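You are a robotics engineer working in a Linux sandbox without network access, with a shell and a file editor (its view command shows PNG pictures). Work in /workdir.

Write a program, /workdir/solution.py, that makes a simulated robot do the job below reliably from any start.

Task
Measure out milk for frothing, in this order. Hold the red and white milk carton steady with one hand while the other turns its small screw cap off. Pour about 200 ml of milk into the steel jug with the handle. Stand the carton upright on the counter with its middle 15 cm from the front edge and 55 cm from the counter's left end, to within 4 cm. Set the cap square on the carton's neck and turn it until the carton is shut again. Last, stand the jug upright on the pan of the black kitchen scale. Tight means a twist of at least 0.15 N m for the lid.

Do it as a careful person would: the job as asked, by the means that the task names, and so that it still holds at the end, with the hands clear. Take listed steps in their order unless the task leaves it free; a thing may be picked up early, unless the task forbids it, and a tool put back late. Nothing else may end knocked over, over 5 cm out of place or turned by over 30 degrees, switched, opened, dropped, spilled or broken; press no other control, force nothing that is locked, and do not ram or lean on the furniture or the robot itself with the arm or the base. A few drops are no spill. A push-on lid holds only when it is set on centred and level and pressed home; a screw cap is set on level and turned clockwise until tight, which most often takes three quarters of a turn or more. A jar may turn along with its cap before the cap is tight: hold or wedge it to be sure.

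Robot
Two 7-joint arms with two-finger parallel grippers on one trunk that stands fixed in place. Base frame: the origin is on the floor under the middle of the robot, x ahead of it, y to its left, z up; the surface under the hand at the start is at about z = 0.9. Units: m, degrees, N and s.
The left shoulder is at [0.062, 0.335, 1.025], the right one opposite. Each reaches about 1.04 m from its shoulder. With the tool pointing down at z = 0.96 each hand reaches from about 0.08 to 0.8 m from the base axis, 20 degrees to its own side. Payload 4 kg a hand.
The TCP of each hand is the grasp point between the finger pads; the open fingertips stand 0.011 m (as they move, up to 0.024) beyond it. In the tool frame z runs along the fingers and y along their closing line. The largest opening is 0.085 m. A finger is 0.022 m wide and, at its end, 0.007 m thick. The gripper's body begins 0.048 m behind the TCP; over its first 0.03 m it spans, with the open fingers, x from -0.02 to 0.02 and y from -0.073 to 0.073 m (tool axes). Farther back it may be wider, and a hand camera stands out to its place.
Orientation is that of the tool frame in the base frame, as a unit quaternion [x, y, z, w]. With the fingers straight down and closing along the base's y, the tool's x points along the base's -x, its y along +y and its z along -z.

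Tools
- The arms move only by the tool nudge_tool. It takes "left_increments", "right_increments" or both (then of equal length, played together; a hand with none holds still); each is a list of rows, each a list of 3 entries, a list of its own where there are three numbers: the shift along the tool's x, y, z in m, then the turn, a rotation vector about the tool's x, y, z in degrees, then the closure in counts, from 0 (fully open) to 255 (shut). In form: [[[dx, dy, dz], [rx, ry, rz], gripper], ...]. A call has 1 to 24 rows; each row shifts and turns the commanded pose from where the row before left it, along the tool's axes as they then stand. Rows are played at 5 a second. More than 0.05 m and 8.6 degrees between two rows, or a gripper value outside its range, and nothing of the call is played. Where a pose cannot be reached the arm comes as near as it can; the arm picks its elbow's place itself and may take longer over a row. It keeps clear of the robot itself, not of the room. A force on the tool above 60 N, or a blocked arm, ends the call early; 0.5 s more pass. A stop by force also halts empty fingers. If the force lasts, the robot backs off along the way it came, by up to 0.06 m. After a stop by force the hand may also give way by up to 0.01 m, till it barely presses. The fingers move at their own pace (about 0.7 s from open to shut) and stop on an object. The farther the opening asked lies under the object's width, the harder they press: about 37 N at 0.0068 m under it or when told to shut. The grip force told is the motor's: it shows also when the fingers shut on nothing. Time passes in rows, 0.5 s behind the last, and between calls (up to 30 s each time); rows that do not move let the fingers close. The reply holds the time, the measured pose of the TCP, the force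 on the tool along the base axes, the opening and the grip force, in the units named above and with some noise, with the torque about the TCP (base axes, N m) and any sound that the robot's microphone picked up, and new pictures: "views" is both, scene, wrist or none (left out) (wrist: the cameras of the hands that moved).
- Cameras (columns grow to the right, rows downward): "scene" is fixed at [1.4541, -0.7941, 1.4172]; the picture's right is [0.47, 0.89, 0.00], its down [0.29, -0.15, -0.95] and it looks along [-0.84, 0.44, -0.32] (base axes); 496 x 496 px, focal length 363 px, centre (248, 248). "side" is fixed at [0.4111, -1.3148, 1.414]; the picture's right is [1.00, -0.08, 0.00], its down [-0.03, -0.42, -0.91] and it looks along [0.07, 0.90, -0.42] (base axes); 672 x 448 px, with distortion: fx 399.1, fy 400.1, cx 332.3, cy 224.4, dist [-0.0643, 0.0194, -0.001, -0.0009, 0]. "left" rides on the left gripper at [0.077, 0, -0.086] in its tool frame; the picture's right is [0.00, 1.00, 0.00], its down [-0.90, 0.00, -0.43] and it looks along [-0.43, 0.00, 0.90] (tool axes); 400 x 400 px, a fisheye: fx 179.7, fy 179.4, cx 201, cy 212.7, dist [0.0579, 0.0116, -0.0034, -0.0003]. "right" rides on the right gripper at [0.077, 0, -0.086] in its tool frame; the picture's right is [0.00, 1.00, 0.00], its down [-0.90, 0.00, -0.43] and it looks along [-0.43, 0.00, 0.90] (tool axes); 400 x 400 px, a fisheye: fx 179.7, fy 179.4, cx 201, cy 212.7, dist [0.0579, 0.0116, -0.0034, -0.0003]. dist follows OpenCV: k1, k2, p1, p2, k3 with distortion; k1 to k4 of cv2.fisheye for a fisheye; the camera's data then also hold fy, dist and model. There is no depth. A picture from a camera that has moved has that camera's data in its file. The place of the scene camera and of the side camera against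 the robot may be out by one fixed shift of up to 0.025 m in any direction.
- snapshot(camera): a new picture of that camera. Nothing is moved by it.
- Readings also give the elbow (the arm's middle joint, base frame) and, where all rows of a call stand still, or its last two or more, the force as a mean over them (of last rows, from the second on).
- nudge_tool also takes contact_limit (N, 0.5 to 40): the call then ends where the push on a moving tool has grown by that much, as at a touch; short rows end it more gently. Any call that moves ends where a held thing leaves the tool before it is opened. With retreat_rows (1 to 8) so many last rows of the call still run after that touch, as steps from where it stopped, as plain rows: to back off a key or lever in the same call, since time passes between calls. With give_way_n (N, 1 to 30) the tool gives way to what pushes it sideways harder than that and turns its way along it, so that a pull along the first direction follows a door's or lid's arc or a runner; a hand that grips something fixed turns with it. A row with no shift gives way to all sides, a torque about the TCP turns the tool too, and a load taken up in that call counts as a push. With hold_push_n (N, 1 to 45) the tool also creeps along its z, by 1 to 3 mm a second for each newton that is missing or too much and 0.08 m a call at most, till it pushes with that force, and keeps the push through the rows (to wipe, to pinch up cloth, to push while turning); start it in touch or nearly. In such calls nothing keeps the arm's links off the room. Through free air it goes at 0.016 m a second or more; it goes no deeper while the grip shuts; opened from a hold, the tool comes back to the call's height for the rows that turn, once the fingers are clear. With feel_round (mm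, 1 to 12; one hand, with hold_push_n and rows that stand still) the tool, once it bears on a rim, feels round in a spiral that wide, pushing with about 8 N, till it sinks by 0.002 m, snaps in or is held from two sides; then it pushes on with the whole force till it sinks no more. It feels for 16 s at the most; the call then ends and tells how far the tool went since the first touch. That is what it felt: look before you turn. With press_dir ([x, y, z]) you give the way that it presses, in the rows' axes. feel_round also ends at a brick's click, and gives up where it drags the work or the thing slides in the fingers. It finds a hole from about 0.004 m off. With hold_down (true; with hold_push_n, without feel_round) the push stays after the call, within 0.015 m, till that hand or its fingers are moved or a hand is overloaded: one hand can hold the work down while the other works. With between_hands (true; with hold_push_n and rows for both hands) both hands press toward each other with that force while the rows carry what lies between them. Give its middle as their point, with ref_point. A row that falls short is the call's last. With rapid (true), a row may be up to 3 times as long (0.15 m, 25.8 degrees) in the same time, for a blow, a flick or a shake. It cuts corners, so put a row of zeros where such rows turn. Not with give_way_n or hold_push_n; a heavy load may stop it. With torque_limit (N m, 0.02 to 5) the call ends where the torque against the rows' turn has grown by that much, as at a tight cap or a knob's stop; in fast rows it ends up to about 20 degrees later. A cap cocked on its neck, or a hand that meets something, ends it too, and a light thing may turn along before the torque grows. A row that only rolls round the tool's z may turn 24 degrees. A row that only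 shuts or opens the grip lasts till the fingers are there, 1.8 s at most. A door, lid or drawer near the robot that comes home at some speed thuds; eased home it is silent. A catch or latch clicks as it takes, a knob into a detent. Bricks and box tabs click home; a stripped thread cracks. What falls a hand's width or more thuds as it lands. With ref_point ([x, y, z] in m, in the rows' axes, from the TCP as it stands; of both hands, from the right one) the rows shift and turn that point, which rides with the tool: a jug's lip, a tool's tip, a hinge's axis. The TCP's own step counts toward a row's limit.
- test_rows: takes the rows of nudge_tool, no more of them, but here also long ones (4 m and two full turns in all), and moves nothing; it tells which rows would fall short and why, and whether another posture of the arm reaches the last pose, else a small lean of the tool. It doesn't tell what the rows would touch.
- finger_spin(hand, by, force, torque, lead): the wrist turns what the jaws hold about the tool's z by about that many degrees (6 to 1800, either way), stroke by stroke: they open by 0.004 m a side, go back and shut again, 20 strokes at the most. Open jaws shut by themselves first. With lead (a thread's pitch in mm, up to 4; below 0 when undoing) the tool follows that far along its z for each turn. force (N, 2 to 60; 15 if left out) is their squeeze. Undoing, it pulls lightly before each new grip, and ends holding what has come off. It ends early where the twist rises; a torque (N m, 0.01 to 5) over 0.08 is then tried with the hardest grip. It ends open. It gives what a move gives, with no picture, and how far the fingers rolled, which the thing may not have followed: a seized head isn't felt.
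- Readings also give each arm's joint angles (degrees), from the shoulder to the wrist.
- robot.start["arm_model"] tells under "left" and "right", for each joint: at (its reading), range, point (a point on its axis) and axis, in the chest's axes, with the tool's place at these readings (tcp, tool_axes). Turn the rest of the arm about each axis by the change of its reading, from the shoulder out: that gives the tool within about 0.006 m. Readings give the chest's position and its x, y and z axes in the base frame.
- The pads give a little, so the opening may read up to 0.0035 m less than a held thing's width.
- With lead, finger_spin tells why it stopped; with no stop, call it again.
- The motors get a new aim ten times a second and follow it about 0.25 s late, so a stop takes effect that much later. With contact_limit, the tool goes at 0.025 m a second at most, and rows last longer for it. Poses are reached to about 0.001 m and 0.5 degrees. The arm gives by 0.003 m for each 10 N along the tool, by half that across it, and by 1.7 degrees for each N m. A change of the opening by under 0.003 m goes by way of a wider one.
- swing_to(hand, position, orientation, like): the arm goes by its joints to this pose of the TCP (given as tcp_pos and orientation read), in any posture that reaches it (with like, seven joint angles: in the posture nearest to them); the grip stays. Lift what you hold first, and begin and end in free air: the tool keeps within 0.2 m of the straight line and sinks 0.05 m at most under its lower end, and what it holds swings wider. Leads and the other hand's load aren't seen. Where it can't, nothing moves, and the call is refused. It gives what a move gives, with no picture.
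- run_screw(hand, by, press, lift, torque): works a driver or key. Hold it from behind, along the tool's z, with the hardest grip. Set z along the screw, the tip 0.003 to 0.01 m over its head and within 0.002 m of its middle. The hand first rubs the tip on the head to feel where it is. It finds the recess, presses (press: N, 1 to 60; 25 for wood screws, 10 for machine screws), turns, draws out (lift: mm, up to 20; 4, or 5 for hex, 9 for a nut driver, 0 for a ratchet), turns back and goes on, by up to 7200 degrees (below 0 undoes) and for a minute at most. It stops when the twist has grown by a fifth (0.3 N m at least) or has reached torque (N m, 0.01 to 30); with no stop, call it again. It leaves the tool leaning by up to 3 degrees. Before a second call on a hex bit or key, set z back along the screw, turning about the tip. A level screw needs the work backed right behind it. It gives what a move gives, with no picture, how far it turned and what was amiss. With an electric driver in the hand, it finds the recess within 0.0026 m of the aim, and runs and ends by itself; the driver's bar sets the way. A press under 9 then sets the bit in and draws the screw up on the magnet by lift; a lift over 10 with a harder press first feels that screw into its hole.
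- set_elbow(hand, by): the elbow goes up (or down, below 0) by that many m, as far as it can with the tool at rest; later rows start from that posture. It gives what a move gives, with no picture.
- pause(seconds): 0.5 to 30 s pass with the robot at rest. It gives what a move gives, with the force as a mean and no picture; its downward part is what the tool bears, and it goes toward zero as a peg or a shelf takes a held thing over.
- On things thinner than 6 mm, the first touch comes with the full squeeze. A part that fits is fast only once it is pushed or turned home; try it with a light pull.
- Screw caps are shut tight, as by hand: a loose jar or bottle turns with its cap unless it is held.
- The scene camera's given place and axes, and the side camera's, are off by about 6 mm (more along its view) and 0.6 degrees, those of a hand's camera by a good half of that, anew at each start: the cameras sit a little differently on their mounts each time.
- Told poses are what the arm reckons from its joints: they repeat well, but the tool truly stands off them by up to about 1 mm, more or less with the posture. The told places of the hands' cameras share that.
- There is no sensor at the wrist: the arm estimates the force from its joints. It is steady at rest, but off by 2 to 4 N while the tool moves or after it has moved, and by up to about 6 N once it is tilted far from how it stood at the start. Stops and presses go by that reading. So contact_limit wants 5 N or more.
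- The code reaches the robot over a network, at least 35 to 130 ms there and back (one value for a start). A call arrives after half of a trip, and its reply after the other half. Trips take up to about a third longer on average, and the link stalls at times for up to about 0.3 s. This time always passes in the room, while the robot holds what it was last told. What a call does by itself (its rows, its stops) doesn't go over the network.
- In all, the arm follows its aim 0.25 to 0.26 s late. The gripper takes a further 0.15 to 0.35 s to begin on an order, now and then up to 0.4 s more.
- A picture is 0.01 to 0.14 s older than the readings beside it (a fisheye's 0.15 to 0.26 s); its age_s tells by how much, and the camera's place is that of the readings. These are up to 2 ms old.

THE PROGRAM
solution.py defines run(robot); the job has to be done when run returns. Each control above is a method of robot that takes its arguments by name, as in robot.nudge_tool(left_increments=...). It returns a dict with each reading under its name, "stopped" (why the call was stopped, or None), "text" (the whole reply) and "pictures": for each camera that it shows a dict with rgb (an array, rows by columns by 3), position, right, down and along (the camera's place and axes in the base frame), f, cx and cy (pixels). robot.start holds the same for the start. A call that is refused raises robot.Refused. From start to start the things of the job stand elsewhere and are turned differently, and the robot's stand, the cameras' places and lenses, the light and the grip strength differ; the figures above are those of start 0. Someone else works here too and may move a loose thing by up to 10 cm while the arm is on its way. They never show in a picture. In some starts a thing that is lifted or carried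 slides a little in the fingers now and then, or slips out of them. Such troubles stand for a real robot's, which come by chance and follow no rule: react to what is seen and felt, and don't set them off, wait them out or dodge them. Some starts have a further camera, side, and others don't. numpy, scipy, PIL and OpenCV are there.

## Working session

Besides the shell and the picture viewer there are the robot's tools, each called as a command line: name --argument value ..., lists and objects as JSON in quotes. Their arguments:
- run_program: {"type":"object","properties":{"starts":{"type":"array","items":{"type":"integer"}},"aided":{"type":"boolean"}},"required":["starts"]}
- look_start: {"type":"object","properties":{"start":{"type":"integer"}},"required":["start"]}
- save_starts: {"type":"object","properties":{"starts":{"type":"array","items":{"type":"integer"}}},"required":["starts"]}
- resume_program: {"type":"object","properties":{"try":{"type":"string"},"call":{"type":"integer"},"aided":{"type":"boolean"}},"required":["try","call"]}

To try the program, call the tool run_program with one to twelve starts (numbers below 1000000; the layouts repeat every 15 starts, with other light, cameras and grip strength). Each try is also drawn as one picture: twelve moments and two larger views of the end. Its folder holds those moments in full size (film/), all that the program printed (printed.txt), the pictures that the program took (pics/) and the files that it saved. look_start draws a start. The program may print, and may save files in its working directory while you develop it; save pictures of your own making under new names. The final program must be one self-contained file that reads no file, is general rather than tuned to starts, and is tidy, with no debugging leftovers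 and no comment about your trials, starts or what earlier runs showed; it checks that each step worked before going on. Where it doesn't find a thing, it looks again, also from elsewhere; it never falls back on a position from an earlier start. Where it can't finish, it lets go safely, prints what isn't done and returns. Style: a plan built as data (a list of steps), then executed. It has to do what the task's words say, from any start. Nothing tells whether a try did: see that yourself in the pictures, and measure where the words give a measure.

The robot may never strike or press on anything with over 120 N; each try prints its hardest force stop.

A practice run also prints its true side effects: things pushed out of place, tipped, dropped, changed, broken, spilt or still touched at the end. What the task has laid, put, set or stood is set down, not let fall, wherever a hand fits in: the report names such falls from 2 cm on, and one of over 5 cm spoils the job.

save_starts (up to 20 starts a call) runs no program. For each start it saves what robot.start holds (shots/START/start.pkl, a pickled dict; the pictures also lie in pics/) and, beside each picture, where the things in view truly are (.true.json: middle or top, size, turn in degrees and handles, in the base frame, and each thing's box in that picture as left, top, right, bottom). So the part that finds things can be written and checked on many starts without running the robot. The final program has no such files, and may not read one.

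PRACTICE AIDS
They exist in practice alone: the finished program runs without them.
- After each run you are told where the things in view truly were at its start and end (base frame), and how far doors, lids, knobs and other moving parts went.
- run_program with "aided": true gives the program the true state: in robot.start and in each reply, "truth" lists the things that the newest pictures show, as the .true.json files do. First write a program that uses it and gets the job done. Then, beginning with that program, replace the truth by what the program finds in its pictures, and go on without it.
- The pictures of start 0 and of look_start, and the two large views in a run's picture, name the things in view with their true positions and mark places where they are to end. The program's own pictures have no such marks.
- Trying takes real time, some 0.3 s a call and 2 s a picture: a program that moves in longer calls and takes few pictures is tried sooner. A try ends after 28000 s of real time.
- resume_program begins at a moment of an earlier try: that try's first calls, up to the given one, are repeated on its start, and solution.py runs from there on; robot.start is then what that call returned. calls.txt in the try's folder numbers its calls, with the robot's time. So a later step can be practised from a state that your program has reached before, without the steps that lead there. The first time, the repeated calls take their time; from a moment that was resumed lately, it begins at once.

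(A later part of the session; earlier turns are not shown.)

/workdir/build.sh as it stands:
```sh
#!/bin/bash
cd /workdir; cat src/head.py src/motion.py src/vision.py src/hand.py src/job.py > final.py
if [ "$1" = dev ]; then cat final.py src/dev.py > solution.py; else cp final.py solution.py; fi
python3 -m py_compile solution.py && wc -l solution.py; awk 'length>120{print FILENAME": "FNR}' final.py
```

run_program --starts '[62,63,64,65,66,67,68,69,70,71,72,73]'

```text
start 62: the program ran to its end; ended at 398 s after 199 calls; force stops 0; side effects: none; picture: runs/032_start62/film.png
truly, at the start (base frame, m): milk carton middle [0.514, -0.305, 1.016], turned -112.0 degrees; steel milk jug middle [0.411, -0.071, 0.955], turned 102.0 degrees; counter front strip top [0.48, -0.35, 0.9], turned -90.0 degrees; kitchen scale pan top [0.768, 0.151, 0.918], turned -90.0 degrees; lid middle [0.514, -0.305, 1.131], turned -112.0 degrees; kitchen scale tare button middle [0.664, 0.096, 0.919], slid to -0.0 (shut 0.0, open 0.002)
truly, at the end (base frame, m): milk carton middle [0.506, -0.257, 1.016], turned -135.0 degrees; steel milk jug middle [0.776, 0.159, 0.973], turned 60.0 degrees; counter front strip top [0.48, -0.35, 0.9], turned -90.0 degrees; kitchen scale pan top [0.768, 0.151, 0.918], turned -90.0 degrees; lid middle [0.506, -0.257, 1.131], turned 138.0 degrees; pump switch middle [0.704, -0.496, 0.948], turned to 90.0 degrees (shut 0.0, open 90.0); ice cube middle [0.706, -0.654, 0.996], turned 28.0 degrees; right tray key middle [0.705, -0.452, 0.942], slid to -0.0 (shut 0.0, open 0.002)
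truly, parts that move: kitchen scale tare button slides from 0 (shut) to 2 (open) mm: -0 at the start, -0 to -0 on the way, -0 at the end; left tray key slides from 0 (shut) to 2 (open) mm: -0 at the start, -0 to -0 on the way, -0 at the end; middle tray key slides from 0 (shut) to 2 (open) mm: -0 at the start, -0 to -0 on the way, -0 at the end; right tray key slides from 0 (shut) to 2 (open) mm: -0 at the start, -0 to -0 on the way, -0 at the end; ice key slides from 0 (shut) to 2 (open) mm: -0 at the start, -0 to -0 on the way, -0 at the end; cold water key slides from 0 (shut) to 2 (open) mm: -0 at the start, -0 to -0 on the way, -0 at the end; pump switch turns from 0 (shut) to 90 (open) degrees: 90 at the start, 90 to 90 on the way, 90 at the end; hot tap key slides from 0 (shut) to 2 (open) mm: -0 at the start, -0 to -0 on the way, -0 at the end
While trying to pour the milk into the jug: the carton has shifted in the fingers
The jug holds about 215 ml.
The job is done.

start 63: the program ran to its end; ended at 342 s after 173 calls; force stops 0; side effects: none; picture: runs/032_start63/film.png
truly, at the start (base frame, m): milk carton middle [0.531, -0.274, 1.016], turned -18.0 degrees; steel milk jug middle [0.477, -0.004, 0.955], turned -42.0 degrees; counter front strip top [0.48, -0.4, 0.9], turned -90.0 degrees; kitchen scale pan top [0.768, 0.104, 0.918], turned -90.0 degrees; lid middle [0.531, -0.274, 1.131], turned -18.0 degrees
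truly, at the end (base frame, m): milk carton middle [0.505, -0.289, 1.016], turned -45.0 degrees; steel milk jug middle [0.769, 0.115, 0.973], turned 60.0 degrees; counter front strip top [0.48, -0.4, 0.9], turned -90.0 degrees; kitchen scale pan top [0.768, 0.104, 0.918], turned -90.0 degrees; lid middle [0.505, -0.289, 1.131], turned -139.0 degrees; pump switch middle [0.704, -0.546, 0.948], turned to 90.0 degrees (shut 0.0, open 90.0); right tray key middle [0.705, -0.502, 0.942], slid to -0.0 (shut 0.0, open 0.002); middle tray key middle [0.705, -0.458, 0.942], slid to -0.0 (shut 0.0, open 0.002)
truly, parts that move: kitchen scale tare button slides from 0 (shut) to 2 (open) mm: -0 at the start, -0 to -0 on the way, -0 at the end; left tray key slides from 0 (shut) to 2 (open) mm: -0 at the start, -0 to -0 on the way, -0 at the end; middle tray key slides from 0 (shut) to 2 (open) mm: -0 at the start, -0 to -0 on the way, -0 at the end; ice key slides from 0 (shut) to 2 (open) mm: -0 at the start, -0 to -0 on the way, -0 at the end; right tray key slides from 0 (shut) to 2 (open) mm: -0 at the start, -0 to -0 on the way, -0 at the end; cold water key slides from 0 (shut) to 2 (open) mm: -0 at the start, -0 to -0 on the way, -0 at the end; hot tap key slides from 0 (shut) to 2 (open) mm: -0 at the start, -0 to -0 on the way, -0 at the end; pump switch turns from 0 (shut) to 90 (open) degrees: 90 at the start, 90 to 90 on the way, 90 at the end
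The jug holds about 198 ml.
The job is done.

start 64: the program ran to its end; ended at 422 s after 229 calls; force stops 0; side effects: none; picture: runs/032_start64/film.png
truly, at the start (base frame, m): milk carton middle [0.553, -0.309, 1.016], turned 172.0 degrees; steel milk jug middle [0.498, 0.0, 0.955], turned 83.0 degrees; counter front strip top [0.53, -0.4, 0.9], turned -90.0 degrees; kitchen scale pan top [0.818, 0.098, 0.918], turned -90.0 degrees; lid middle [0.553, -0.309, 1.131], turned 172.0 degrees
truly, at the end (base frame, m): milk carton middle [0.554, -0.303, 1.016], turned 135.0 degrees; steel milk jug middle [0.821, 0.106, 0.973], turned 60.0 degrees; counter front strip top [0.53, -0.4, 0.9], turned -90.0 degrees; kitchen scale pan top [0.818, 0.098, 0.918], turned -90.0 degrees; lid middle [0.554, -0.303, 1.131], turned 43.0 degrees
truly, parts that move: left tray key slides from 0 (shut) to 2 (open) mm: -0 at the start, -0 to -0 on the way, -0 at the end; middle tray key slides from 0 (shut) to 2 (open) mm: -0 at the start, -0 to -0 on the way, -0 at the end; ice key slides from 0 (shut) to 2 (open) mm: -0 at the start, -0 to -0 on the way, -0 at the end; right tray key slides from 0 (shut) to 2 (open) mm: -0 at the start, -0 to -0 on the way, -0 at the end; cold water key slides from 0 (shut) to 2 (open) mm: -0 at the start, -0 to -0 on the way, -0 at the end; pump switch turns from 0 (shut) to 90 (open) degrees: 90 at the start, 90 to 90 on the way, 90 at the end; hot tap key slides from 0 (shut) to 2 (open) mm: -0 at the start, -0 to -0 on the way, -0 at the end; kitchen scale tare button slides from 0 (shut) to 2 (open) mm: -0 at the start, -0 to -0 on the way, -0 at the end
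While trying to pour the milk into the jug: the carton has shifted in the fingers
The jug holds about 202 ml.
The job is done.

start 65: the program ran to its end; ended at 363 s after 176 calls; force stops 0; side effects: none; picture: runs/032_start65/film.png
truly, at the start (base frame, m): milk carton middle [0.524, -0.27, 1.016], turned 44.0 degrees; steel milk jug middle [0.489, -0.12, 0.955], turned 179.0 degrees; counter front strip top [0.48, -0.4, 0.9], turned -90.0 degrees; kitchen scale pan top [0.768, 0.103, 0.918], turned -90.0 degrees; lid middle [0.524, -0.27, 1.131], turned 44.0 degrees; kitchen scale tare button middle [0.664, 0.048, 0.919], slid to -0.0 (shut 0.0, open 0.002)
truly, at the end (base frame, m): milk carton middle [0.503, -0.297, 1.016], turned 45.0 degrees; steel milk jug middle [0.77, 0.115, 0.973], turned 60.0 degrees; counter front strip top [0.48, -0.4, 0.9], turned -90.0 degrees; kitchen scale pan top [0.768, 0.103, 0.918], turned -90.0 degrees; lid middle [0.503, -0.297, 1.131], turned 156.0 degrees; pump switch middle [0.704, -0.546, 0.948], turned to 90.0 degrees (shut 0.0, open 90.0); right tray key middle [0.705, -0.502, 0.942], slid to -0.0 (shut 0.0, open 0.002); middle tray key middle [0.705, -0.458, 0.942], slid to -0.0 (shut 0.0, open 0.002)
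truly, parts that move: kitchen scale tare button slides from 0 (shut) to 2 (open) mm: -0 at the start, -0 to -0 on the way, -0 at the end; left tray key slides from 0 (shut) to 2 (open) mm: -0 at the start, -0 to -0 on the way, -0 at the end; middle tray key slides from 0 (shut) to 2 (open) mm: -0 at the start, -0 to -0 on the way, -0 at the end; ice key slides from 0 (shut) to 2 (open) mm: -0 at the start, -0 to -0 on the way, -0 at the end; right tray key slides from 0 (shut) to 2 (open) mm: -0 at the start, -0 to -0 on the way, -0 at the end; cold water key slides from 0 (shut) to 2 (open) mm: -0 at the start, -0 to -0 on the way, -0 at the end; pump switch turns from 0 (shut) to 90 (open) degrees: 90 at the start, 90 to 90 on the way, 90 at the end; hot tap key slides from 0 (shut) to 2 (open) mm: -0 at the start, -0 to -0 on the way, -0 at the end
The jug holds about 207 ml.
The job is done.

start 66: the program ran to its end; ended at 408 s after 202 calls; force stops 0; side effects: none; picture: runs/032_start66/film.png
truly, at the start (base frame, m): milk carton middle [0.573, -0.297, 1.016], turned -89.0 degrees; steel milk jug middle [0.51, 0.04, 0.955], turned -167.0 degrees; counter front strip top [0.53, -0.4, 0.9], turned -90.0 degrees; kitchen scale pan top [0.818, 0.104, 0.918], turned -90.0 degrees; lid middle [0.573, -0.297, 1.131], turned -89.0 degrees
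truly, at the end (base frame, m): milk carton middle [0.553, -0.304, 1.016], turned -45.0 degrees; steel milk jug middle [0.822, 0.117, 0.973], turned 60.0 degrees; counter front strip top [0.53, -0.4, 0.9], turned -90.0 degrees; kitchen scale pan top [0.818, 0.104, 0.918], turned -90.0 degrees; lid middle [0.553, -0.304, 1.131], turned -139.0 degrees
truly, parts that move: left tray key slides from 0 (shut) to 2 (open) mm: -0 at the start, -0 to -0 on the way, -0 at the end; middle tray key slides from 0 (shut) to 2 (open) mm: -0 at the start, -0 to -0 on the way, -0 at the end; ice key slides from 0 (shut) to 2 (open) mm: -0 at the start, -0 to -0 on the way, -0 at the end; right tray key slides from 0 (shut) to 2 (open) mm: -0 at the start, -0 to -0 on the way, -0 at the end; cold water key slides from 0 (shut) to 2 (open) mm: -0 at the start, -0 to -0 on the way, -0 at the end; pump switch turns from 0 (shut) to 90 (open) degrees: 90 at the start, 90 to 90 on the way, 90 at the end; hot tap key slides from 0 (shut) to 2 (open) mm: -0 at the start, -0 to -0 on the way, -0 at the end; kitchen scale tare button slides from 0 (shut) to 2 (open) mm: -0 at the start, -0 to -0 on the way, -0 at the end
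While trying to stand the jug ready: the jug is not where it was
The jug holds about 208 ml.
The job is done.

start 67: the program ran to its end; ended at 448 s after 217 calls; force stops 0; side effects: none; picture: runs/032_start67/film.png
truly, at the start (base frame, m): milk carton middle [0.55, -0.317, 1.016], turned -150.0 degrees; steel milk jug middle [0.545, 0.033, 0.955], turned -47.0 degrees; counter front strip top [0.53, -0.35, 0.9], turned -90.0 degrees; kitchen scale pan top [0.818, 0.201, 0.918], turned -90.0 degrees; lid middle [0.55, -0.317, 1.131], turned -150.0 degrees
truly, at the end (base frame, m): milk carton middle [0.557, -0.252, 1.016], turned -136.0 degrees; steel milk jug middle [0.816, 0.214, 0.973], turned 67.0 degrees; counter front strip top [0.53, -0.35, 0.9], turned -90.0 degrees; kitchen scale pan top [0.818, 0.201, 0.918], turned -90.0 degrees; lid middle [0.557, -0.252, 1.131], turned 137.0 degrees
truly, parts that move: left tray key slides from 0 (shut) to 2 (open) mm: -0 at the start, -0 to -0 on the way, -0 at the end; middle tray key slides from 0 (shut) to 2 (open) mm: -0 at the start, -0 to -0 on the way, -0 at the end; right tray key slides from 0 (shut) to 2 (open) mm: -0 at the start, -0 to -0 on the way, -0 at the end; ice key slides from 0 (shut) to 2 (open) mm: -0 at the start, -0 to -0 on the way, -0 at the end; pump switch turns from 0 (shut) to 90 (open) degrees: 90 at the start, 90 to 90 on the way, 90 at the end; cold water key slides from 0 (shut) to 2 (open) mm: -0 at the start, -0 to -0 on the way, -0 at the end; hot tap key slides from 0 (shut) to 2 (open) mm: -0 at the start, -0 to -0 on the way, -0 at the end; soda key slides from 0 (shut) to 2 (open) mm: -0 at the start, -0 to -0 on the way, -0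 at the end
While trying to stand the carton at its place: the carton has shifted in the fingers
The jug holds about 197 ml.
While trying to stand the jug on the scale: the jug has slid in the fingers
The job is done.

start 68: the program ran to its end; ended at 361 s after 171 calls; force stops 0; side effects: none; picture: runs/032_start68/film.png
truly, at the start (base frame, m): milk carton middle [0.505, -0.27, 1.016], turned 12.0 degrees; steel milk jug middle [0.515, 0.148, 0.955], turned 27.0 degrees; counter front strip top [0.48, -0.3, 0.9], turned -90.0 degrees; kitchen scale pan top [0.768, 0.192, 0.918], turned -90.0 degrees; lid middle [0.505, -0.27, 1.131], turned 12.0 degrees; kitchen scale tare button middle [0.664, 0.137, 0.919], slid to -0.0 (shut 0.0, open 0.002)
truly, at the end (base frame, m): milk carton middle [0.5, -0.204, 1.016], turned 45.0 degrees; steel milk jug middle [0.771, 0.201, 0.973], turned 62.0 degrees; counter front strip top [0.48, -0.3, 0.9], turned -90.0 degrees; kitchen scale pan top [0.768, 0.192, 0.918], turned -90.0 degrees; lid middle [0.5, -0.204, 1.131], turned -43.0 degrees; ice cube middle [0.706, -0.604, 0.996], turned 28.0 degrees; pump switch middle [0.704, -0.446, 0.948], turned to 90.0 degrees (shut 0.0, open 90.0)
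truly, parts that move: kitchen scale tare button slides from 0 (shut) to 2 (open) mm: -0 at the start, -0 to -0 on the way, -0 at the end; left tray key slides from 0 (shut) to 2 (open) mm: -0 at the start, -0 to -0 on the way, -0 at the end; middle tray key slides from 0 (shut) to 2 (open) mm: -0 at the start, -0 to -0 on the way, -0 at the end; right tray key slides from 0 (shut) to 2 (open) mm: -0 at the start, -0 to -0 on the way, -0 at the end; ice key slides from 0 (shut) to 2 (open) mm: -0 at the start, -0 to -0 on the way, -0 at the end; pump switch turns from 0 (shut) to 90 (open) degrees: 90 at the start, 90 to 90 on the way, 90 at the end; cold water key slides from 0 (shut) to 2 (open) mm: -0 at the start, -0 to -0 on the way, -0 at the end; hot tap key slides from 0 (shut) to 2 (open) mm: -0 at the start, -0 to -0 on the way, -0 at the end
The jug holds about 192 ml.
The job is done.

start 69: the program ran to its end; ended at 555 s after 280 calls; force stops 0; side effects: none; picture: runs/032_start69/film.png
truly, at the start (base frame, m): milk carton middle [0.496, -0.271, 1.016], turned -2.0 degrees; steel milk jug middle [0.453, -0.008, 0.955], turned -24.0 degrees; counter front strip top [0.48, -0.3, 0.9], turned -90.0 degrees; kitchen scale pan top [0.768, 0.26, 0.918], turned -90.0 degrees; lid middle [0.496, -0.271, 1.131], turned -2.0 degrees
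truly, at the end (base frame, m): milk carton middle [0.505, -0.197, 1.016], turned -45.0 degrees; steel milk jug middle [0.772, 0.271, 0.973], turned 61.0 degrees; counter front strip top [0.48, -0.3, 0.9], turned -90.0 degrees; kitchen scale pan top [0.768, 0.26, 0.918], turned -90.0 degrees; lid middle [0.505, -0.197, 1.131], turned -135.0 degrees; ice cube middle [0.706, -0.604, 0.996], turned 28.0 degrees; pump switch middle [0.704, -0.446, 0.948], turned to 90.0 degrees (shut 0.0, open 90.0)
truly, parts that move: left tray key slides from 0 (shut) to 2 (open) mm: -0 at the start, -0 to -0 on the way, -0 at the end; middle tray key slides from 0 (shut) to 2 (open) mm: -0 at the start, -0 to -0 on the way, -0 at the end; right tray key slides from 0 (shut) to 2 (open) mm: -0 at the start, -0 to -0 on the way, -0 at the end; ice key slides from 0 (shut) to 2 (open) mm: -0 at the start, -0 to -0 on the way, -0 at the end; pump switch turns from 0 (shut) to 90 (open) degrees: 90 at the start, 90 to 90 on the way, 90 at the end; cold water key slides from 0 (shut) to 2 (open) mm: -0 at the start, -0 to -0 on the way, -0 at the end; hot tap key slides from 0 (shut) to 2 (open) mm: -0 at the start, -0 to -0 on the way, -0 at the end; soda key slides from 0 (shut) to 2 (open) mm: -0 at the start, -0 to -0 on the way, -0 at the end
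While trying to pour the milk into the jug: the carton has shifted in the fingers
While trying to pour the milk into the jug: the carton has shifted in the fingers
While trying to pour the milk into the jug: the carton has shifted in the fingers
The jug holds about 204 ml.
The job is done.

start 70: the program ran to its end; ended at 346 s after 174 calls; force stops 0; side effects: none; picture: runs/032_start70/film.png
truly, at the start (base frame, m): milk carton middle [0.489, -0.304, 1.016], turned 17.0 degrees; steel milk jug middle [0.43, 0.056, 0.955], turned -103.0 degrees; counter front strip top [0.48, -0.4, 0.9], turned -90.0 degrees; kitchen scale pan top [0.768, 0.145, 0.918], turned -90.0 degrees; lid middle [0.489, -0.304, 1.131], turned 17.0 degrees
truly, at the end (base frame, m): milk carton middle [0.506, -0.298, 1.016], turned 45.0 degrees; steel milk jug middle [0.771, 0.155, 0.973], turned 60.0 degrees; counter front strip top [0.48, -0.4, 0.9], turned -90.0 degrees; kitchen scale pan top [0.768, 0.145, 0.918], turned -90.0 degrees; lid middle [0.506, -0.298, 1.131], turned -44.0 degrees; pump switch middle [0.704, -0.546, 0.948], turned to 90.0 degrees (shut 0.0, open 90.0); middle tray key middle [0.705, -0.458, 0.942], slid to -0.0 (shut 0.0, open 0.002); right tray key middle [0.705, -0.502, 0.942], slid to -0.0 (shut 0.0, open 0.002)
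truly, parts that move: kitchen scale tare button slides from 0 (shut) to 2 (open) mm: -0 at the start, -0 to -0 on the way, -0 at the end; left tray key slides from 0 (shut) to 2 (open) mm: -0 at the start, -0 to -0 on the way, -0 at the end; middle tray key slides from 0 (shut) to 2 (open) mm: -0 at the start, -0 to -0 on the way, -0 at the end; ice key slides from 0 (shut) to 2 (open) mm: -0 at the start, -0 to -0 on the way, -0 at the end; right tray key slides from 0 (shut) to 2 (open) mm: -0 at the start, -0 to -0 on the way, -0 at the end; cold water key slides from 0 (shut) to 2 (open) mm: -0 at the start, -0 to -0 on the way, -0 at the end; pump switch turns from 0 (shut) to 90 (open) degrees: 90 at the start, 90 to 90 on the way, 90 at the end; hot tap key slides from 0 (shut) to 2 (open) mm: -0 at the start, -0 to -0 on the way, -0 at the end
The jug holds about 211 ml.
The job is done.

start 71: the program ran to its end; ended at 367 s after 173 calls; force stops 0; side effects: none; picture: runs/032_start71/film.png
truly, at the start (base frame, m): milk carton middle [0.522, -0.202, 1.016], turned 86.0 degrees; steel milk jug middle [0.423, -0.002, 0.955], turned 122.0 degrees; counter front strip top [0.48, -0.35, 0.9], turned -90.0 degrees; kitchen scale pan top [0.748, 0.18, 0.918], turned -90.0 degrees; lid middle [0.522, -0.202, 1.131], turned 86.0 degrees; cup lid middle [0.65, 0.0, 0.906], turned -75.0 degrees
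truly, at the end (base frame, m): milk carton middle [0.504, -0.246, 1.016], turned 45.0 degrees; steel milk jug middle [0.749, 0.19, 0.973], turned 60.0 degrees; counter front strip top [0.48, -0.35, 0.9], turned -90.0 degrees; kitchen scale pan top [0.748, 0.18, 0.918], turned -90.0 degrees; lid middle [0.504, -0.246, 1.131], turned -43.0 degrees; pump switch middle [0.704, -0.496, 0.948], turned to 90.0 degrees (shut 0.0, open 90.0); right tray key middle [0.705, -0.452, 0.942], slid to -0.0 (shut 0.0, open 0.002)
truly, parts that move: left tray key slides from 0 (shut) to 2 (open) mm: -0 at the start, -0 to -0 on the way, -0 at the end; kitchen scale tare button slides from 0 (shut) to 2 (open) mm: -0 at the start, -0 to -0 on the way, -0 at the end; middle tray key slides from 0 (shut) to 2 (open) mm: -0 at the start, -0 to -0 on the way, -0 at the end; ice key slides from 0 (shut) to 2 (open) mm: -0 at the start, -0 to -0 on the way, -0 at the end; cold water key slides from 0 (shut) to 2 (open) mm: -0 at the start, -0 to -0 on the way, -0 at the end; right tray key slides from 0 (shut) to 2 (open) mm: -0 at the start, -0 to -0 on the way, -0 at the end; pump switch turns from 0 (shut) to 90 (open) degrees: 90 at the start, 90 to 90 on the way, 90 at the end; hot tap key slides from 0 (shut) to 2 (open) mm: -0 at the start, -0 to -0 on the way, -0 at the end
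The jug holds about 200 ml.
The job is done.

start 72: the program ran to its end; ended at 370 s after 175 calls; force stops 0; side effects: none; picture: runs/032_start72/film.png
truly, at the start (base frame, m): milk carton middle [0.581, -0.285, 1.016], turned 45.0 degrees; steel milk jug middle [0.574, 0.092, 0.955], turned 86.0 degrees; counter front strip top [0.53, -0.35, 0.9], turned -90.0 degrees; kitchen scale pan top [0.841, 0.18, 0.918], turned -90.0 degrees
truly, at the end (base frame, m): milk carton middle [0.55, -0.253, 1.016], turned 45.0 degrees; steel milk jug middle [0.84, 0.186, 0.973], turned 61.0 degrees; counter front strip top [0.53, -0.35, 0.9], turned -90.0 degrees; kitchen scale pan top [0.841, 0.18, 0.918], turned -90.0 degrees; lid middle [0.55, -0.253, 1.131], turned -44.0 degrees
truly, parts that move: left tray key slides from 0 (shut) to 2 (open) mm: -0 at the start, -0 to -0 on the way, -0 at the end; middle tray key slides from 0 (shut) to 2 (open) mm: -0 at the start, -0 to -0 on the way, -0 at the end; ice key slides from 0 (shut) to 2 (open) mm: -0 at the start, -0 to -0 on the way, -0 at the end; right tray key slides from 0 (shut) to 2 (open) mm: -0 at the start, -0 to -0 on the way, -0 at the end; cold water key slides from 0 (shut) to 2 (open) mm: -0 at the start, -0 to -0 on the way, -0 at the end; pump switch turns from 0 (shut) to 90 (open) degrees: 90 at the start, 90 to 90 on the way, 90 at the end; hot tap key slides from 0 (shut) to 2 (open) mm: -0 at the start, -0 to -0 on the way, -0 at the end; soda key slides from 0 (shut) to 2 (open) mm: -0 at the start, -0 to -0 on the way, -0 at the end
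The jug holds about 195 ml.
The job is done.

start 73: the program ran to its end; ended at 345 s after 170 calls; force stops 0; side effects: none; picture: runs/032_start73/film.png
truly, at the start (base frame, m): milk carton middle [0.582, -0.4, 1.016], turned -112.0 degrees; steel milk jug middle [0.479, -0.001, 0.955], turned -21.0 degrees; counter front strip top [0.53, -0.4, 0.9], turned -90.0 degrees; kitchen scale pan top [0.818, 0.096, 0.918], turned -90.0 degrees; lid middle [0.582, -0.4, 1.131], turned -112.0 degrees
truly, at the end (base frame, m): milk carton middle [0.55, -0.305, 1.016], turned -135.0 degrees; steel milk jug middle [0.819, 0.105, 0.973], turned 58.0 degrees; counter front strip top [0.53, -0.4, 0.9], turned -90.0 degrees; kitchen scale pan top [0.818, 0.096, 0.918], turned -90.0 degrees; lid middle [0.55, -0.305, 1.131], turned 140.0 degrees
truly, parts that move: left tray key slides from 0 (shut) to 2 (open) mm: -0 at the start, -0 to -0 on the way, -0 at the end; middle tray key slides from 0 (shut) to 2 (open) mm: -0 at the start, -0 to -0 on the way, -0 at the end; right tray key slides from 0 (shut) to 2 (open) mm: -0 at the start, -0 to -0 on the way, -0 at the end; pump switch turns from 0 (shut) to 90 (open) degrees: 90 at the start, 90 to 90 on the way, 90 at the end; ice key slides from 0 (shut) to 2 (open) mm: -0 at the start, -0 to -0 on the way, -0 at the end; cold water key slides from 0 (shut) to 2 (open) mm: -0 at the start, -0 to -0 on the way, -0 at the end; hot tap key slides from 0 (shut) to 2 (open) mm: -0 at the start, -0 to -0 on the way, -0 at the end; soda key slides from 0 (shut) to 2 (open) mm: -0 at the start, -0 to -0 on the way, -0 at the end
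The jug holds about 194 ml.
The job is done.
```

```bash
cd /workdir && python3 t34.py 'runs/032*' >/dev/null; for s in 65 70; do echo == $s; awk '{printf "%s:%s:%s ", $1,$2,substr($4,1,3)}' runs/032_start$s/calls.txt | cut -d' ' -f48-140; echo; done; grep -h "fing\|spin" runs/025_start3[0-3]/printed.txt | cut -c1-330 | head -8
```

```text
== 65
48:83.9:nud 49:85.1:nud 50:86.7:nud 51:86.8:sna 52:90.0:nud 53:90.1:sna 54:99.1:swi 55:99.2:sna 56:100.8:nud 57:100.8:sna 58:104.0:nud 59:105.9:nud 60:106.0:sna 61:106.8:nud 62:106.9:sna 63:107.0:sna 64:108.8:nud 65:143.3:fin 66:144.7:nud 67:150.2:nud 68:152.4:nud 69:153.8:nud 70:155.2:nud 71:156.2:nud 72:157.1:nud 73:157.2:sna 74:161.8:nud 75:161.9:sna 76:164.7:nud 77:164.8:sna 78:167.7:nud 79:167.8:sna 80:169.0:nud 81:169.1:sna 82:169.5:sna 83:171.8:nud 84:171.8:sna 85:172.3:sna 86:174.1:nud 87:174.2:sna 88:174.7:sna 89:176.2:nud 90:176.3:sna 91:176.8:sna 92:178.2:nud 93:178.2:sna 94:180.9:nud 95:180.9:sna 96:183.3:nud 97:183.4:sna 98:189.2:nud 99:192.0:nud 100:196.4:nud 101:196.5:sna 102:198.8:nud 103:198.9:sna 104:201.8:nud 105:201.9:sna 106:204.6:nud 107:207.1:nud 108:207.9:nud 109:208.6:nud 110:210.6:nud 111:210.6:sna 112:214.7:nud 113:214.7:sna 114:218.2:nud 115:218.2:sna 116:221.6:nud 117:221.7:sna 118:225.1:nud 119:225.2:sna 120:225.3:sna 121:226.7:nud 122:228.2:nud 123:230.1:nud 124:234.6:nud 125:237.1:nud 126:280.0:fin 127:281.0:nud 128:282.7:nud 129:282.7:sna 130:282.9:sna 131:285.0:nud 132:286.2:nud 133:287.4:nud 134:288.7:nud 135:297.6:swi 136:299.9:nud 137:300.0:sna 138:303.4:nud 139:306.0:nud 140:306.1:sna

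== 70
48:82.1:sna 49:85.1:nud 50:85.2:sna 51:94.2:swi 52:94.3:sna 53:95.6:nud 54:95.7:sna 55:98.8:nud 56:100.5:nud 57:100.6:sna 58:101.3:nud 59:101.4:sna 60:101.5:sna 61:103.2:nud 62:139.0:fin 63:140.3:nud 64:145.7:nud 65:148.9:nud 66:150.2:nud 67:151.8:nud 68:152.8:nud 69:153.7:nud 70:153.8:sna 71:158.5:nud 72:158.6:sna 73:161.3:nud 74:161.4:sna 75:164.2:nud 76:164.4:sna 77:166.3:nud 78:166.4:sna 79:166.9:sna 80:169.0:nud 81:169.1:sna 82:169.5:sna 83:171.1:nud 84:171.2:sna 85:171.7:sna 86:173.0:nud 87:173.1:sna 88:173.6:sna 89:174.9:nud 90:175.0:sna 91:177.5:nud 92:177.6:sna 93:180.2:nud 94:180.2:sna 95:186.0:nud 96:188.8:nud 97:193.3:nud 98:193.3:sna 99:195.6:nud 100:195.6:sna 101:198.7:nud 102:198.7:sna 103:201.7:nud 104:203.6:nud 105:204.4:nud 106:205.1:nud 107:206.8:nud 108:206.8:sna 109:210.9:nud 110:210.9:sna 111:214.3:nud 112:214.4:sna 113:217.8:nud 114:217.8:sna 115:221.2:nud 116:221.3:sna 117:221.5:sna 118:222.7:nud 119:224.2:nud 120:225.6:nud 121:229.9:nud 122:232.3:nud 123:261.6:fin 124:263.2:nud 125:265.1:nud 126:265.2:sna 127:265.3:sna 128:267.5:nud 129:268.8:nud 130:270.0:nud 131:271.4:nud 132:280.2:swi 133:282.3:nud 134:282.4:sna 135:285.8:nud 136:288.4:nud 137:288.5:sna 138:288.6:sna 139:290.2:nud 140:290.5:sna

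  154.4 uncap.spin r (102s) P[0.4928,-0.2786,1.1557] J[-25,25,-56,65,21,100,176] F[1.2,-0.5,-0.2] w0.0273 g38.8 E[0.21,-0.41,1.41] fingers rolled: -381.0 | strokes: 4 | stopped: it has come off its thread and is still held
  274.9 recap.spin r (69s) P[0.5037,-0.2014,1.1505] J[15,21,-1,62,0,97,-53] F[0.2,0.9,0.5] w0.0407 g0.2 E[0.21,-0.3,1.42] fingers rolled: 266.0 | strokes: 4 | stopped: the twist at the wrist rose to the torque asked for
  150.6 uncap.spin r (101s) P[0.4887,-0.3793,1.1552] J[-25,19,-29,66,9,97,159] F[-0.5,-0.3,0.5] w0.0268 g42.0 E[0.18,-0.39,1.42] fingers rolled: -341.0 | strokes: 4 | stopped: it has come off its thread and is still held
  275.1 recap.spin r (77s) P[0.5007,-0.3009,1.147] J[9,18,8,67,-3,96,-38] F[-0.1,-1.1,-2.5] w0.0409 g0.1 E[0.19,-0.32,1.42] fingers rolled: 250.0 | strokes: 4 | stopped: the twist at the wrist rose to the torque asked for
  133.6 uncap.spin r (94s) P[0.4936,-0.3272,1.155] J[-14,19,-23,65,8,98,153] F[0.2,-0.5,0.2] w0.0269 g30.8 E[0.19,-0.37,1.42] fingers rolled: -341.0 | strokes: 4 | stopped: it has come off its thread and is still held
  277.6 recap.spin r (69s) P[0.5032,-0.2468,1.1518] J[16,19,10,64,-4,97,-47] F[0.2,-0.3,0.5] w0.0408 g0.1 E[0.2,-0.3,1.42] fingers rolled: 276.0 | strokes: 4 | stopped: the twist at the wrist rose to the torque asked for
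  132.9 uncap.spin r (95s) P[0.4954,-0.3765,1.1559] J[-40,27,-62,64,24,101,176] F[-1.1,0.8,-1.0] w0.0273 g33.5 E[0.2,-0.46,1.4] fingers rolled: -371.0 | strokes: 4 | stopped: it has come off its thread and is still held
  255.5 recap.spin r (66s) P[0.5055,-0.2974,1.1497] J[1,19,-4,64,2,98,-45] F[0.0,0.1,-0.9] w0.0408 g0.1 E[0.2,-0.33,1.42] fingers rolled: 251.0 | strokes: 4 | stopped: the twist at the wrist rose to the torque asked for
```

View /workdir/v/a.png

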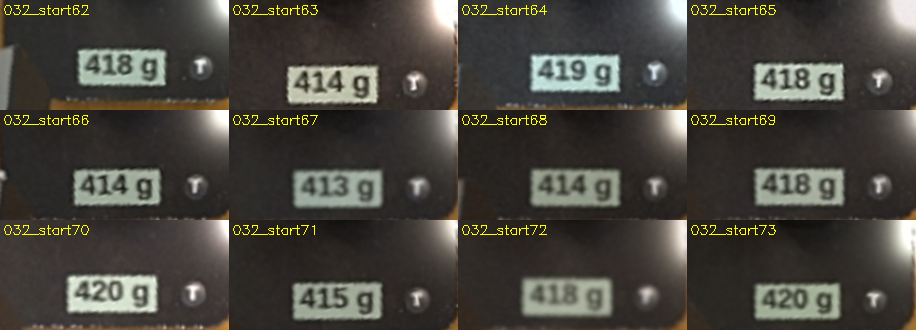

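```bash
cd /workdir && cat > src/x7.py <<'E'

def run(robot):
    r = robot.start
    def show(tag, r):
        ex = ' | '.join(l for l in r['text'].split('\n') if not l.startswith(('left_', 'right_', 'chest', 'time')))
        t = robot.snapshot(camera='right')['truth']
        print(tag, r['right_tcp_pos'], r['right_joint angles'][6], 'T', r['right_ft_torque'], r['right_width'], ex[:200],
              [(x['name'], x['centre'], x['yaw'], x['tilt']) for x in t if x['name'] in ('lid', 'milk carton')])
    show('before', r)
    show('spin', robot.finger_spin(hand='right', by=540, force=30, lead=3, torque=0.3))
    show('again', robot.finger_spin(hand='right', by=180, force=30, lead=3, torque=0.3))
    show('shut', robot.nudge_tool(right_increments=[[[0, 0, 0], [0, 0, 0], 255]]))
    for _ in range(5):
        show('undo', robot.nudge_tool(right_increments=[[[0, 0, 0], [0, 0, -1], 255]] * 2))
E
./build.sh >/dev/null; cat src/x7.py >> solution.py
```

```text
(no output)
```

resume_program --try "032_start65" --call 125 --aided true

```text
start 65: the program ran to its end; ended at 298 s after 17 calls; force stops 0; side effects: milk is still touched; milk/cap is still touched; picture: runs/033_start65/film.png
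truly, at the start (base frame, m): milk carton middle [0.524, -0.27, 1.016], turned 44.0 degrees; steel milk jug middle [0.489, -0.12, 0.955], turned 179.0 degrees; counter front strip top [0.48, -0.4, 0.9], turned -90.0 degrees; kitchen scale pan top [0.768, 0.103, 0.918], turned -90.0 degrees; lid middle [0.524, -0.27, 1.131], turned 44.0 degrees; kitchen scale tare button middle [0.664, 0.048, 0.919], slid to -0.0 (shut 0.0, open 0.002)
truly, at the end (base frame, m): milk carton middle [0.503, -0.297, 1.017], turned 46.0 degrees; steel milk jug middle [0.537, -0.055, 0.955], turned 45.0 degrees; counter front strip top [0.48, -0.4, 0.9], turned -90.0 degrees; kitchen scale pan top [0.768, 0.103, 0.918], turned -90.0 degrees; lid middle [0.503, -0.297, 1.131], turned 169.0 degrees; paper cup middle [0.68, -0.317, 0.959], turned -100.0 degrees; paper cup middle [0.695, -0.202, 0.959], turned -80.0 degrees; left tray key middle [0.705, -0.414, 0.942], slid to -0.0 (shut 0.0, open 0.002); middle tray key middle [0.705, -0.458, 0.942], slid to -0.0 (shut 0.0, open 0.002); ice key middle [0.752, -0.414, 0.955], slid to -0.0 (shut 0.0, open 0.002); cup lid middle [0.67, -0.077, 0.906], turned -75.0 degrees; right tray key middle [0.705, -0.502, 0.942], slid to -0.0 (shut 0.0, open 0.002); cold water key middle [0.752, -0.458, 0.955], slid to -0.0 (shut 0.0, open 0.002); plastic cup middle [0.805, -0.307, 0.959], turned -90.0 degrees; pump switch middle [0.704, -0.546, 0.948], turned to 90.0 degrees (shut 0.0, open 90.0); hot tap key middle [0.752, -0.502, 0.955], slid to -0.0 (shut 0.0, open 0.002)
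truly, parts that move: kitchen scale tare button slides from 0 (shut) to 2 (open) mm: -0 at the start, -0 to -0 on the way, -0 at the end; left tray key slides from 0 (shut) to 2 (open) mm: -0 at the start, -0 to -0 on the way, -0 at the end; middle tray key slides from 0 (shut) to 2 (open) mm: -0 at the start, -0 to -0 on the way, -0 at the end; ice key slides from 0 (shut) to 2 (open) mm: -0 at the start, -0 to -0 on the way, -0 at the end; right tray key slides from 0 (shut) to 2 (open) mm: -0 at the start, -0 to -0 on the way, -0 at the end; cold water key slides from 0 (shut) to 2 (open) mm: -0 at the start, -0 to -0 on the way, -0 at the end; pump switch turns from 0 (shut) to 90 (open) degrees: 90 at the start, 90 to 90 on the way, 90 at the end; hot tap key slides from 0 (shut) to 2 (open) mm: -0 at the start, -0 to -0 on the way, -0 at the end
before [0.5043, -0.2952, 1.1531] -3.1 T [-0.03, 0.0, -0.09] 0.0269 right joints allow a turn about the tool's z of: [180.0, -190.0] | stopped in row 8 (right hand): the force on the tool changed by as much as was asked; the commanded pose now lies on the row's line,  [('milk carton', [0.503, -0.297, 1.016], 46.0, 0), ('lid', [0.504, -0.296, 1.138], -130.0, 2)]
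spin [0.5032, -0.2962, 1.1493] -19.0 T [0.25, -0.08, 0.0] 0.0407 fingers rolled: 430.0 | strokes: 5 | stopped: the twist at the wrist rose to the torque asked for [('milk carton', [0.503, -0.297, 1.017], 46.0, 0), ('lid', [0.503, -0.297, 1.131], 161.0, 0)]
again [0.5034, -0.2964, 1.1496] -23.4 T [0.04, 0.01, -0.14] 0.0407 fingers rolled: 2.0 | strokes: 2 | stopped: the twist at the wrist rose to the torque asked for [('milk carton', [0.503, -0.297, 1.017], 45.0, 0), ('lid', [0.503, -0.297, 1.131], 160.0, 0)]
shut [0.5034, -0.2965, 1.1497] -23.3 T [0.0, -0.03, -0.15] 0.0269 right joints allow a turn about the tool's z of: [160.0, -210.0] [('milk carton', [0.503, -0.297, 1.017], 45.0, 0), ('lid', [0.503, -0.297, 1.131], 160.0, 0)]
undo [0.5034, -0.2966, 1.1497] -21.6 T [0.07, -0.08, -0.42] 0.0269 right joints allow a turn about the tool's z of: [160.0, -210.0] [('milk carton', [0.503, -0.297, 1.016], 46.0, 0), ('lid', [0.503, -0.297, 1.131], 162.0, 0)]
undo [0.5034, -0.2966, 1.1498] -19.7 T [0.02, 0.12, -0.33] 0.0269 right joints allow a turn about the tool's z of: [170.0, -210.0] [('milk carton', [0.503, -0.297, 1.017], 46.0, 0), ('lid', [0.503, -0.297, 1.131], 164.0, 0)]
undo [0.5034, -0.2966, 1.1498] -17.9 T [0.08, 0.2, -0.34] 0.0269 right joints allow a turn about the tool's z of: [170.0, -230.0] [('milk carton', [0.503, -0.297, 1.017], 46.0, 0), ('lid', [0.503, -0.297, 1.131], 166.0, 0)]
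undo [0.5035, -0.2966, 1.1498] -16.0 T [0.0, 0.03, -0.28] 0.0269 right joints allow a turn about the tool's z of: [170.0, -200.0] [('milk carton', [0.503, -0.297, 1.017], 46.0, 0), ('lid', [0.503, -0.297, 1.131], 168.0, 0)]
undo [0.5035, -0.2966, 1.1498] -14.2 T [-0.01, 0.01, -0.22] 0.0269 right joints allow a turn about the tool's z of: [170.0, -200.0] [('milk carton', [0.503, -0.297, 1.017], 46.0, 0), ('lid', [0.503, -0.297, 1.131], 169.0, 0)]
```

```bash
cd /workdir && ./build.sh && cmp solution.py runs/032_start65/solution.py && echo same-as-run-032
```

```text
1098 solution.py
same-as-run-032
```

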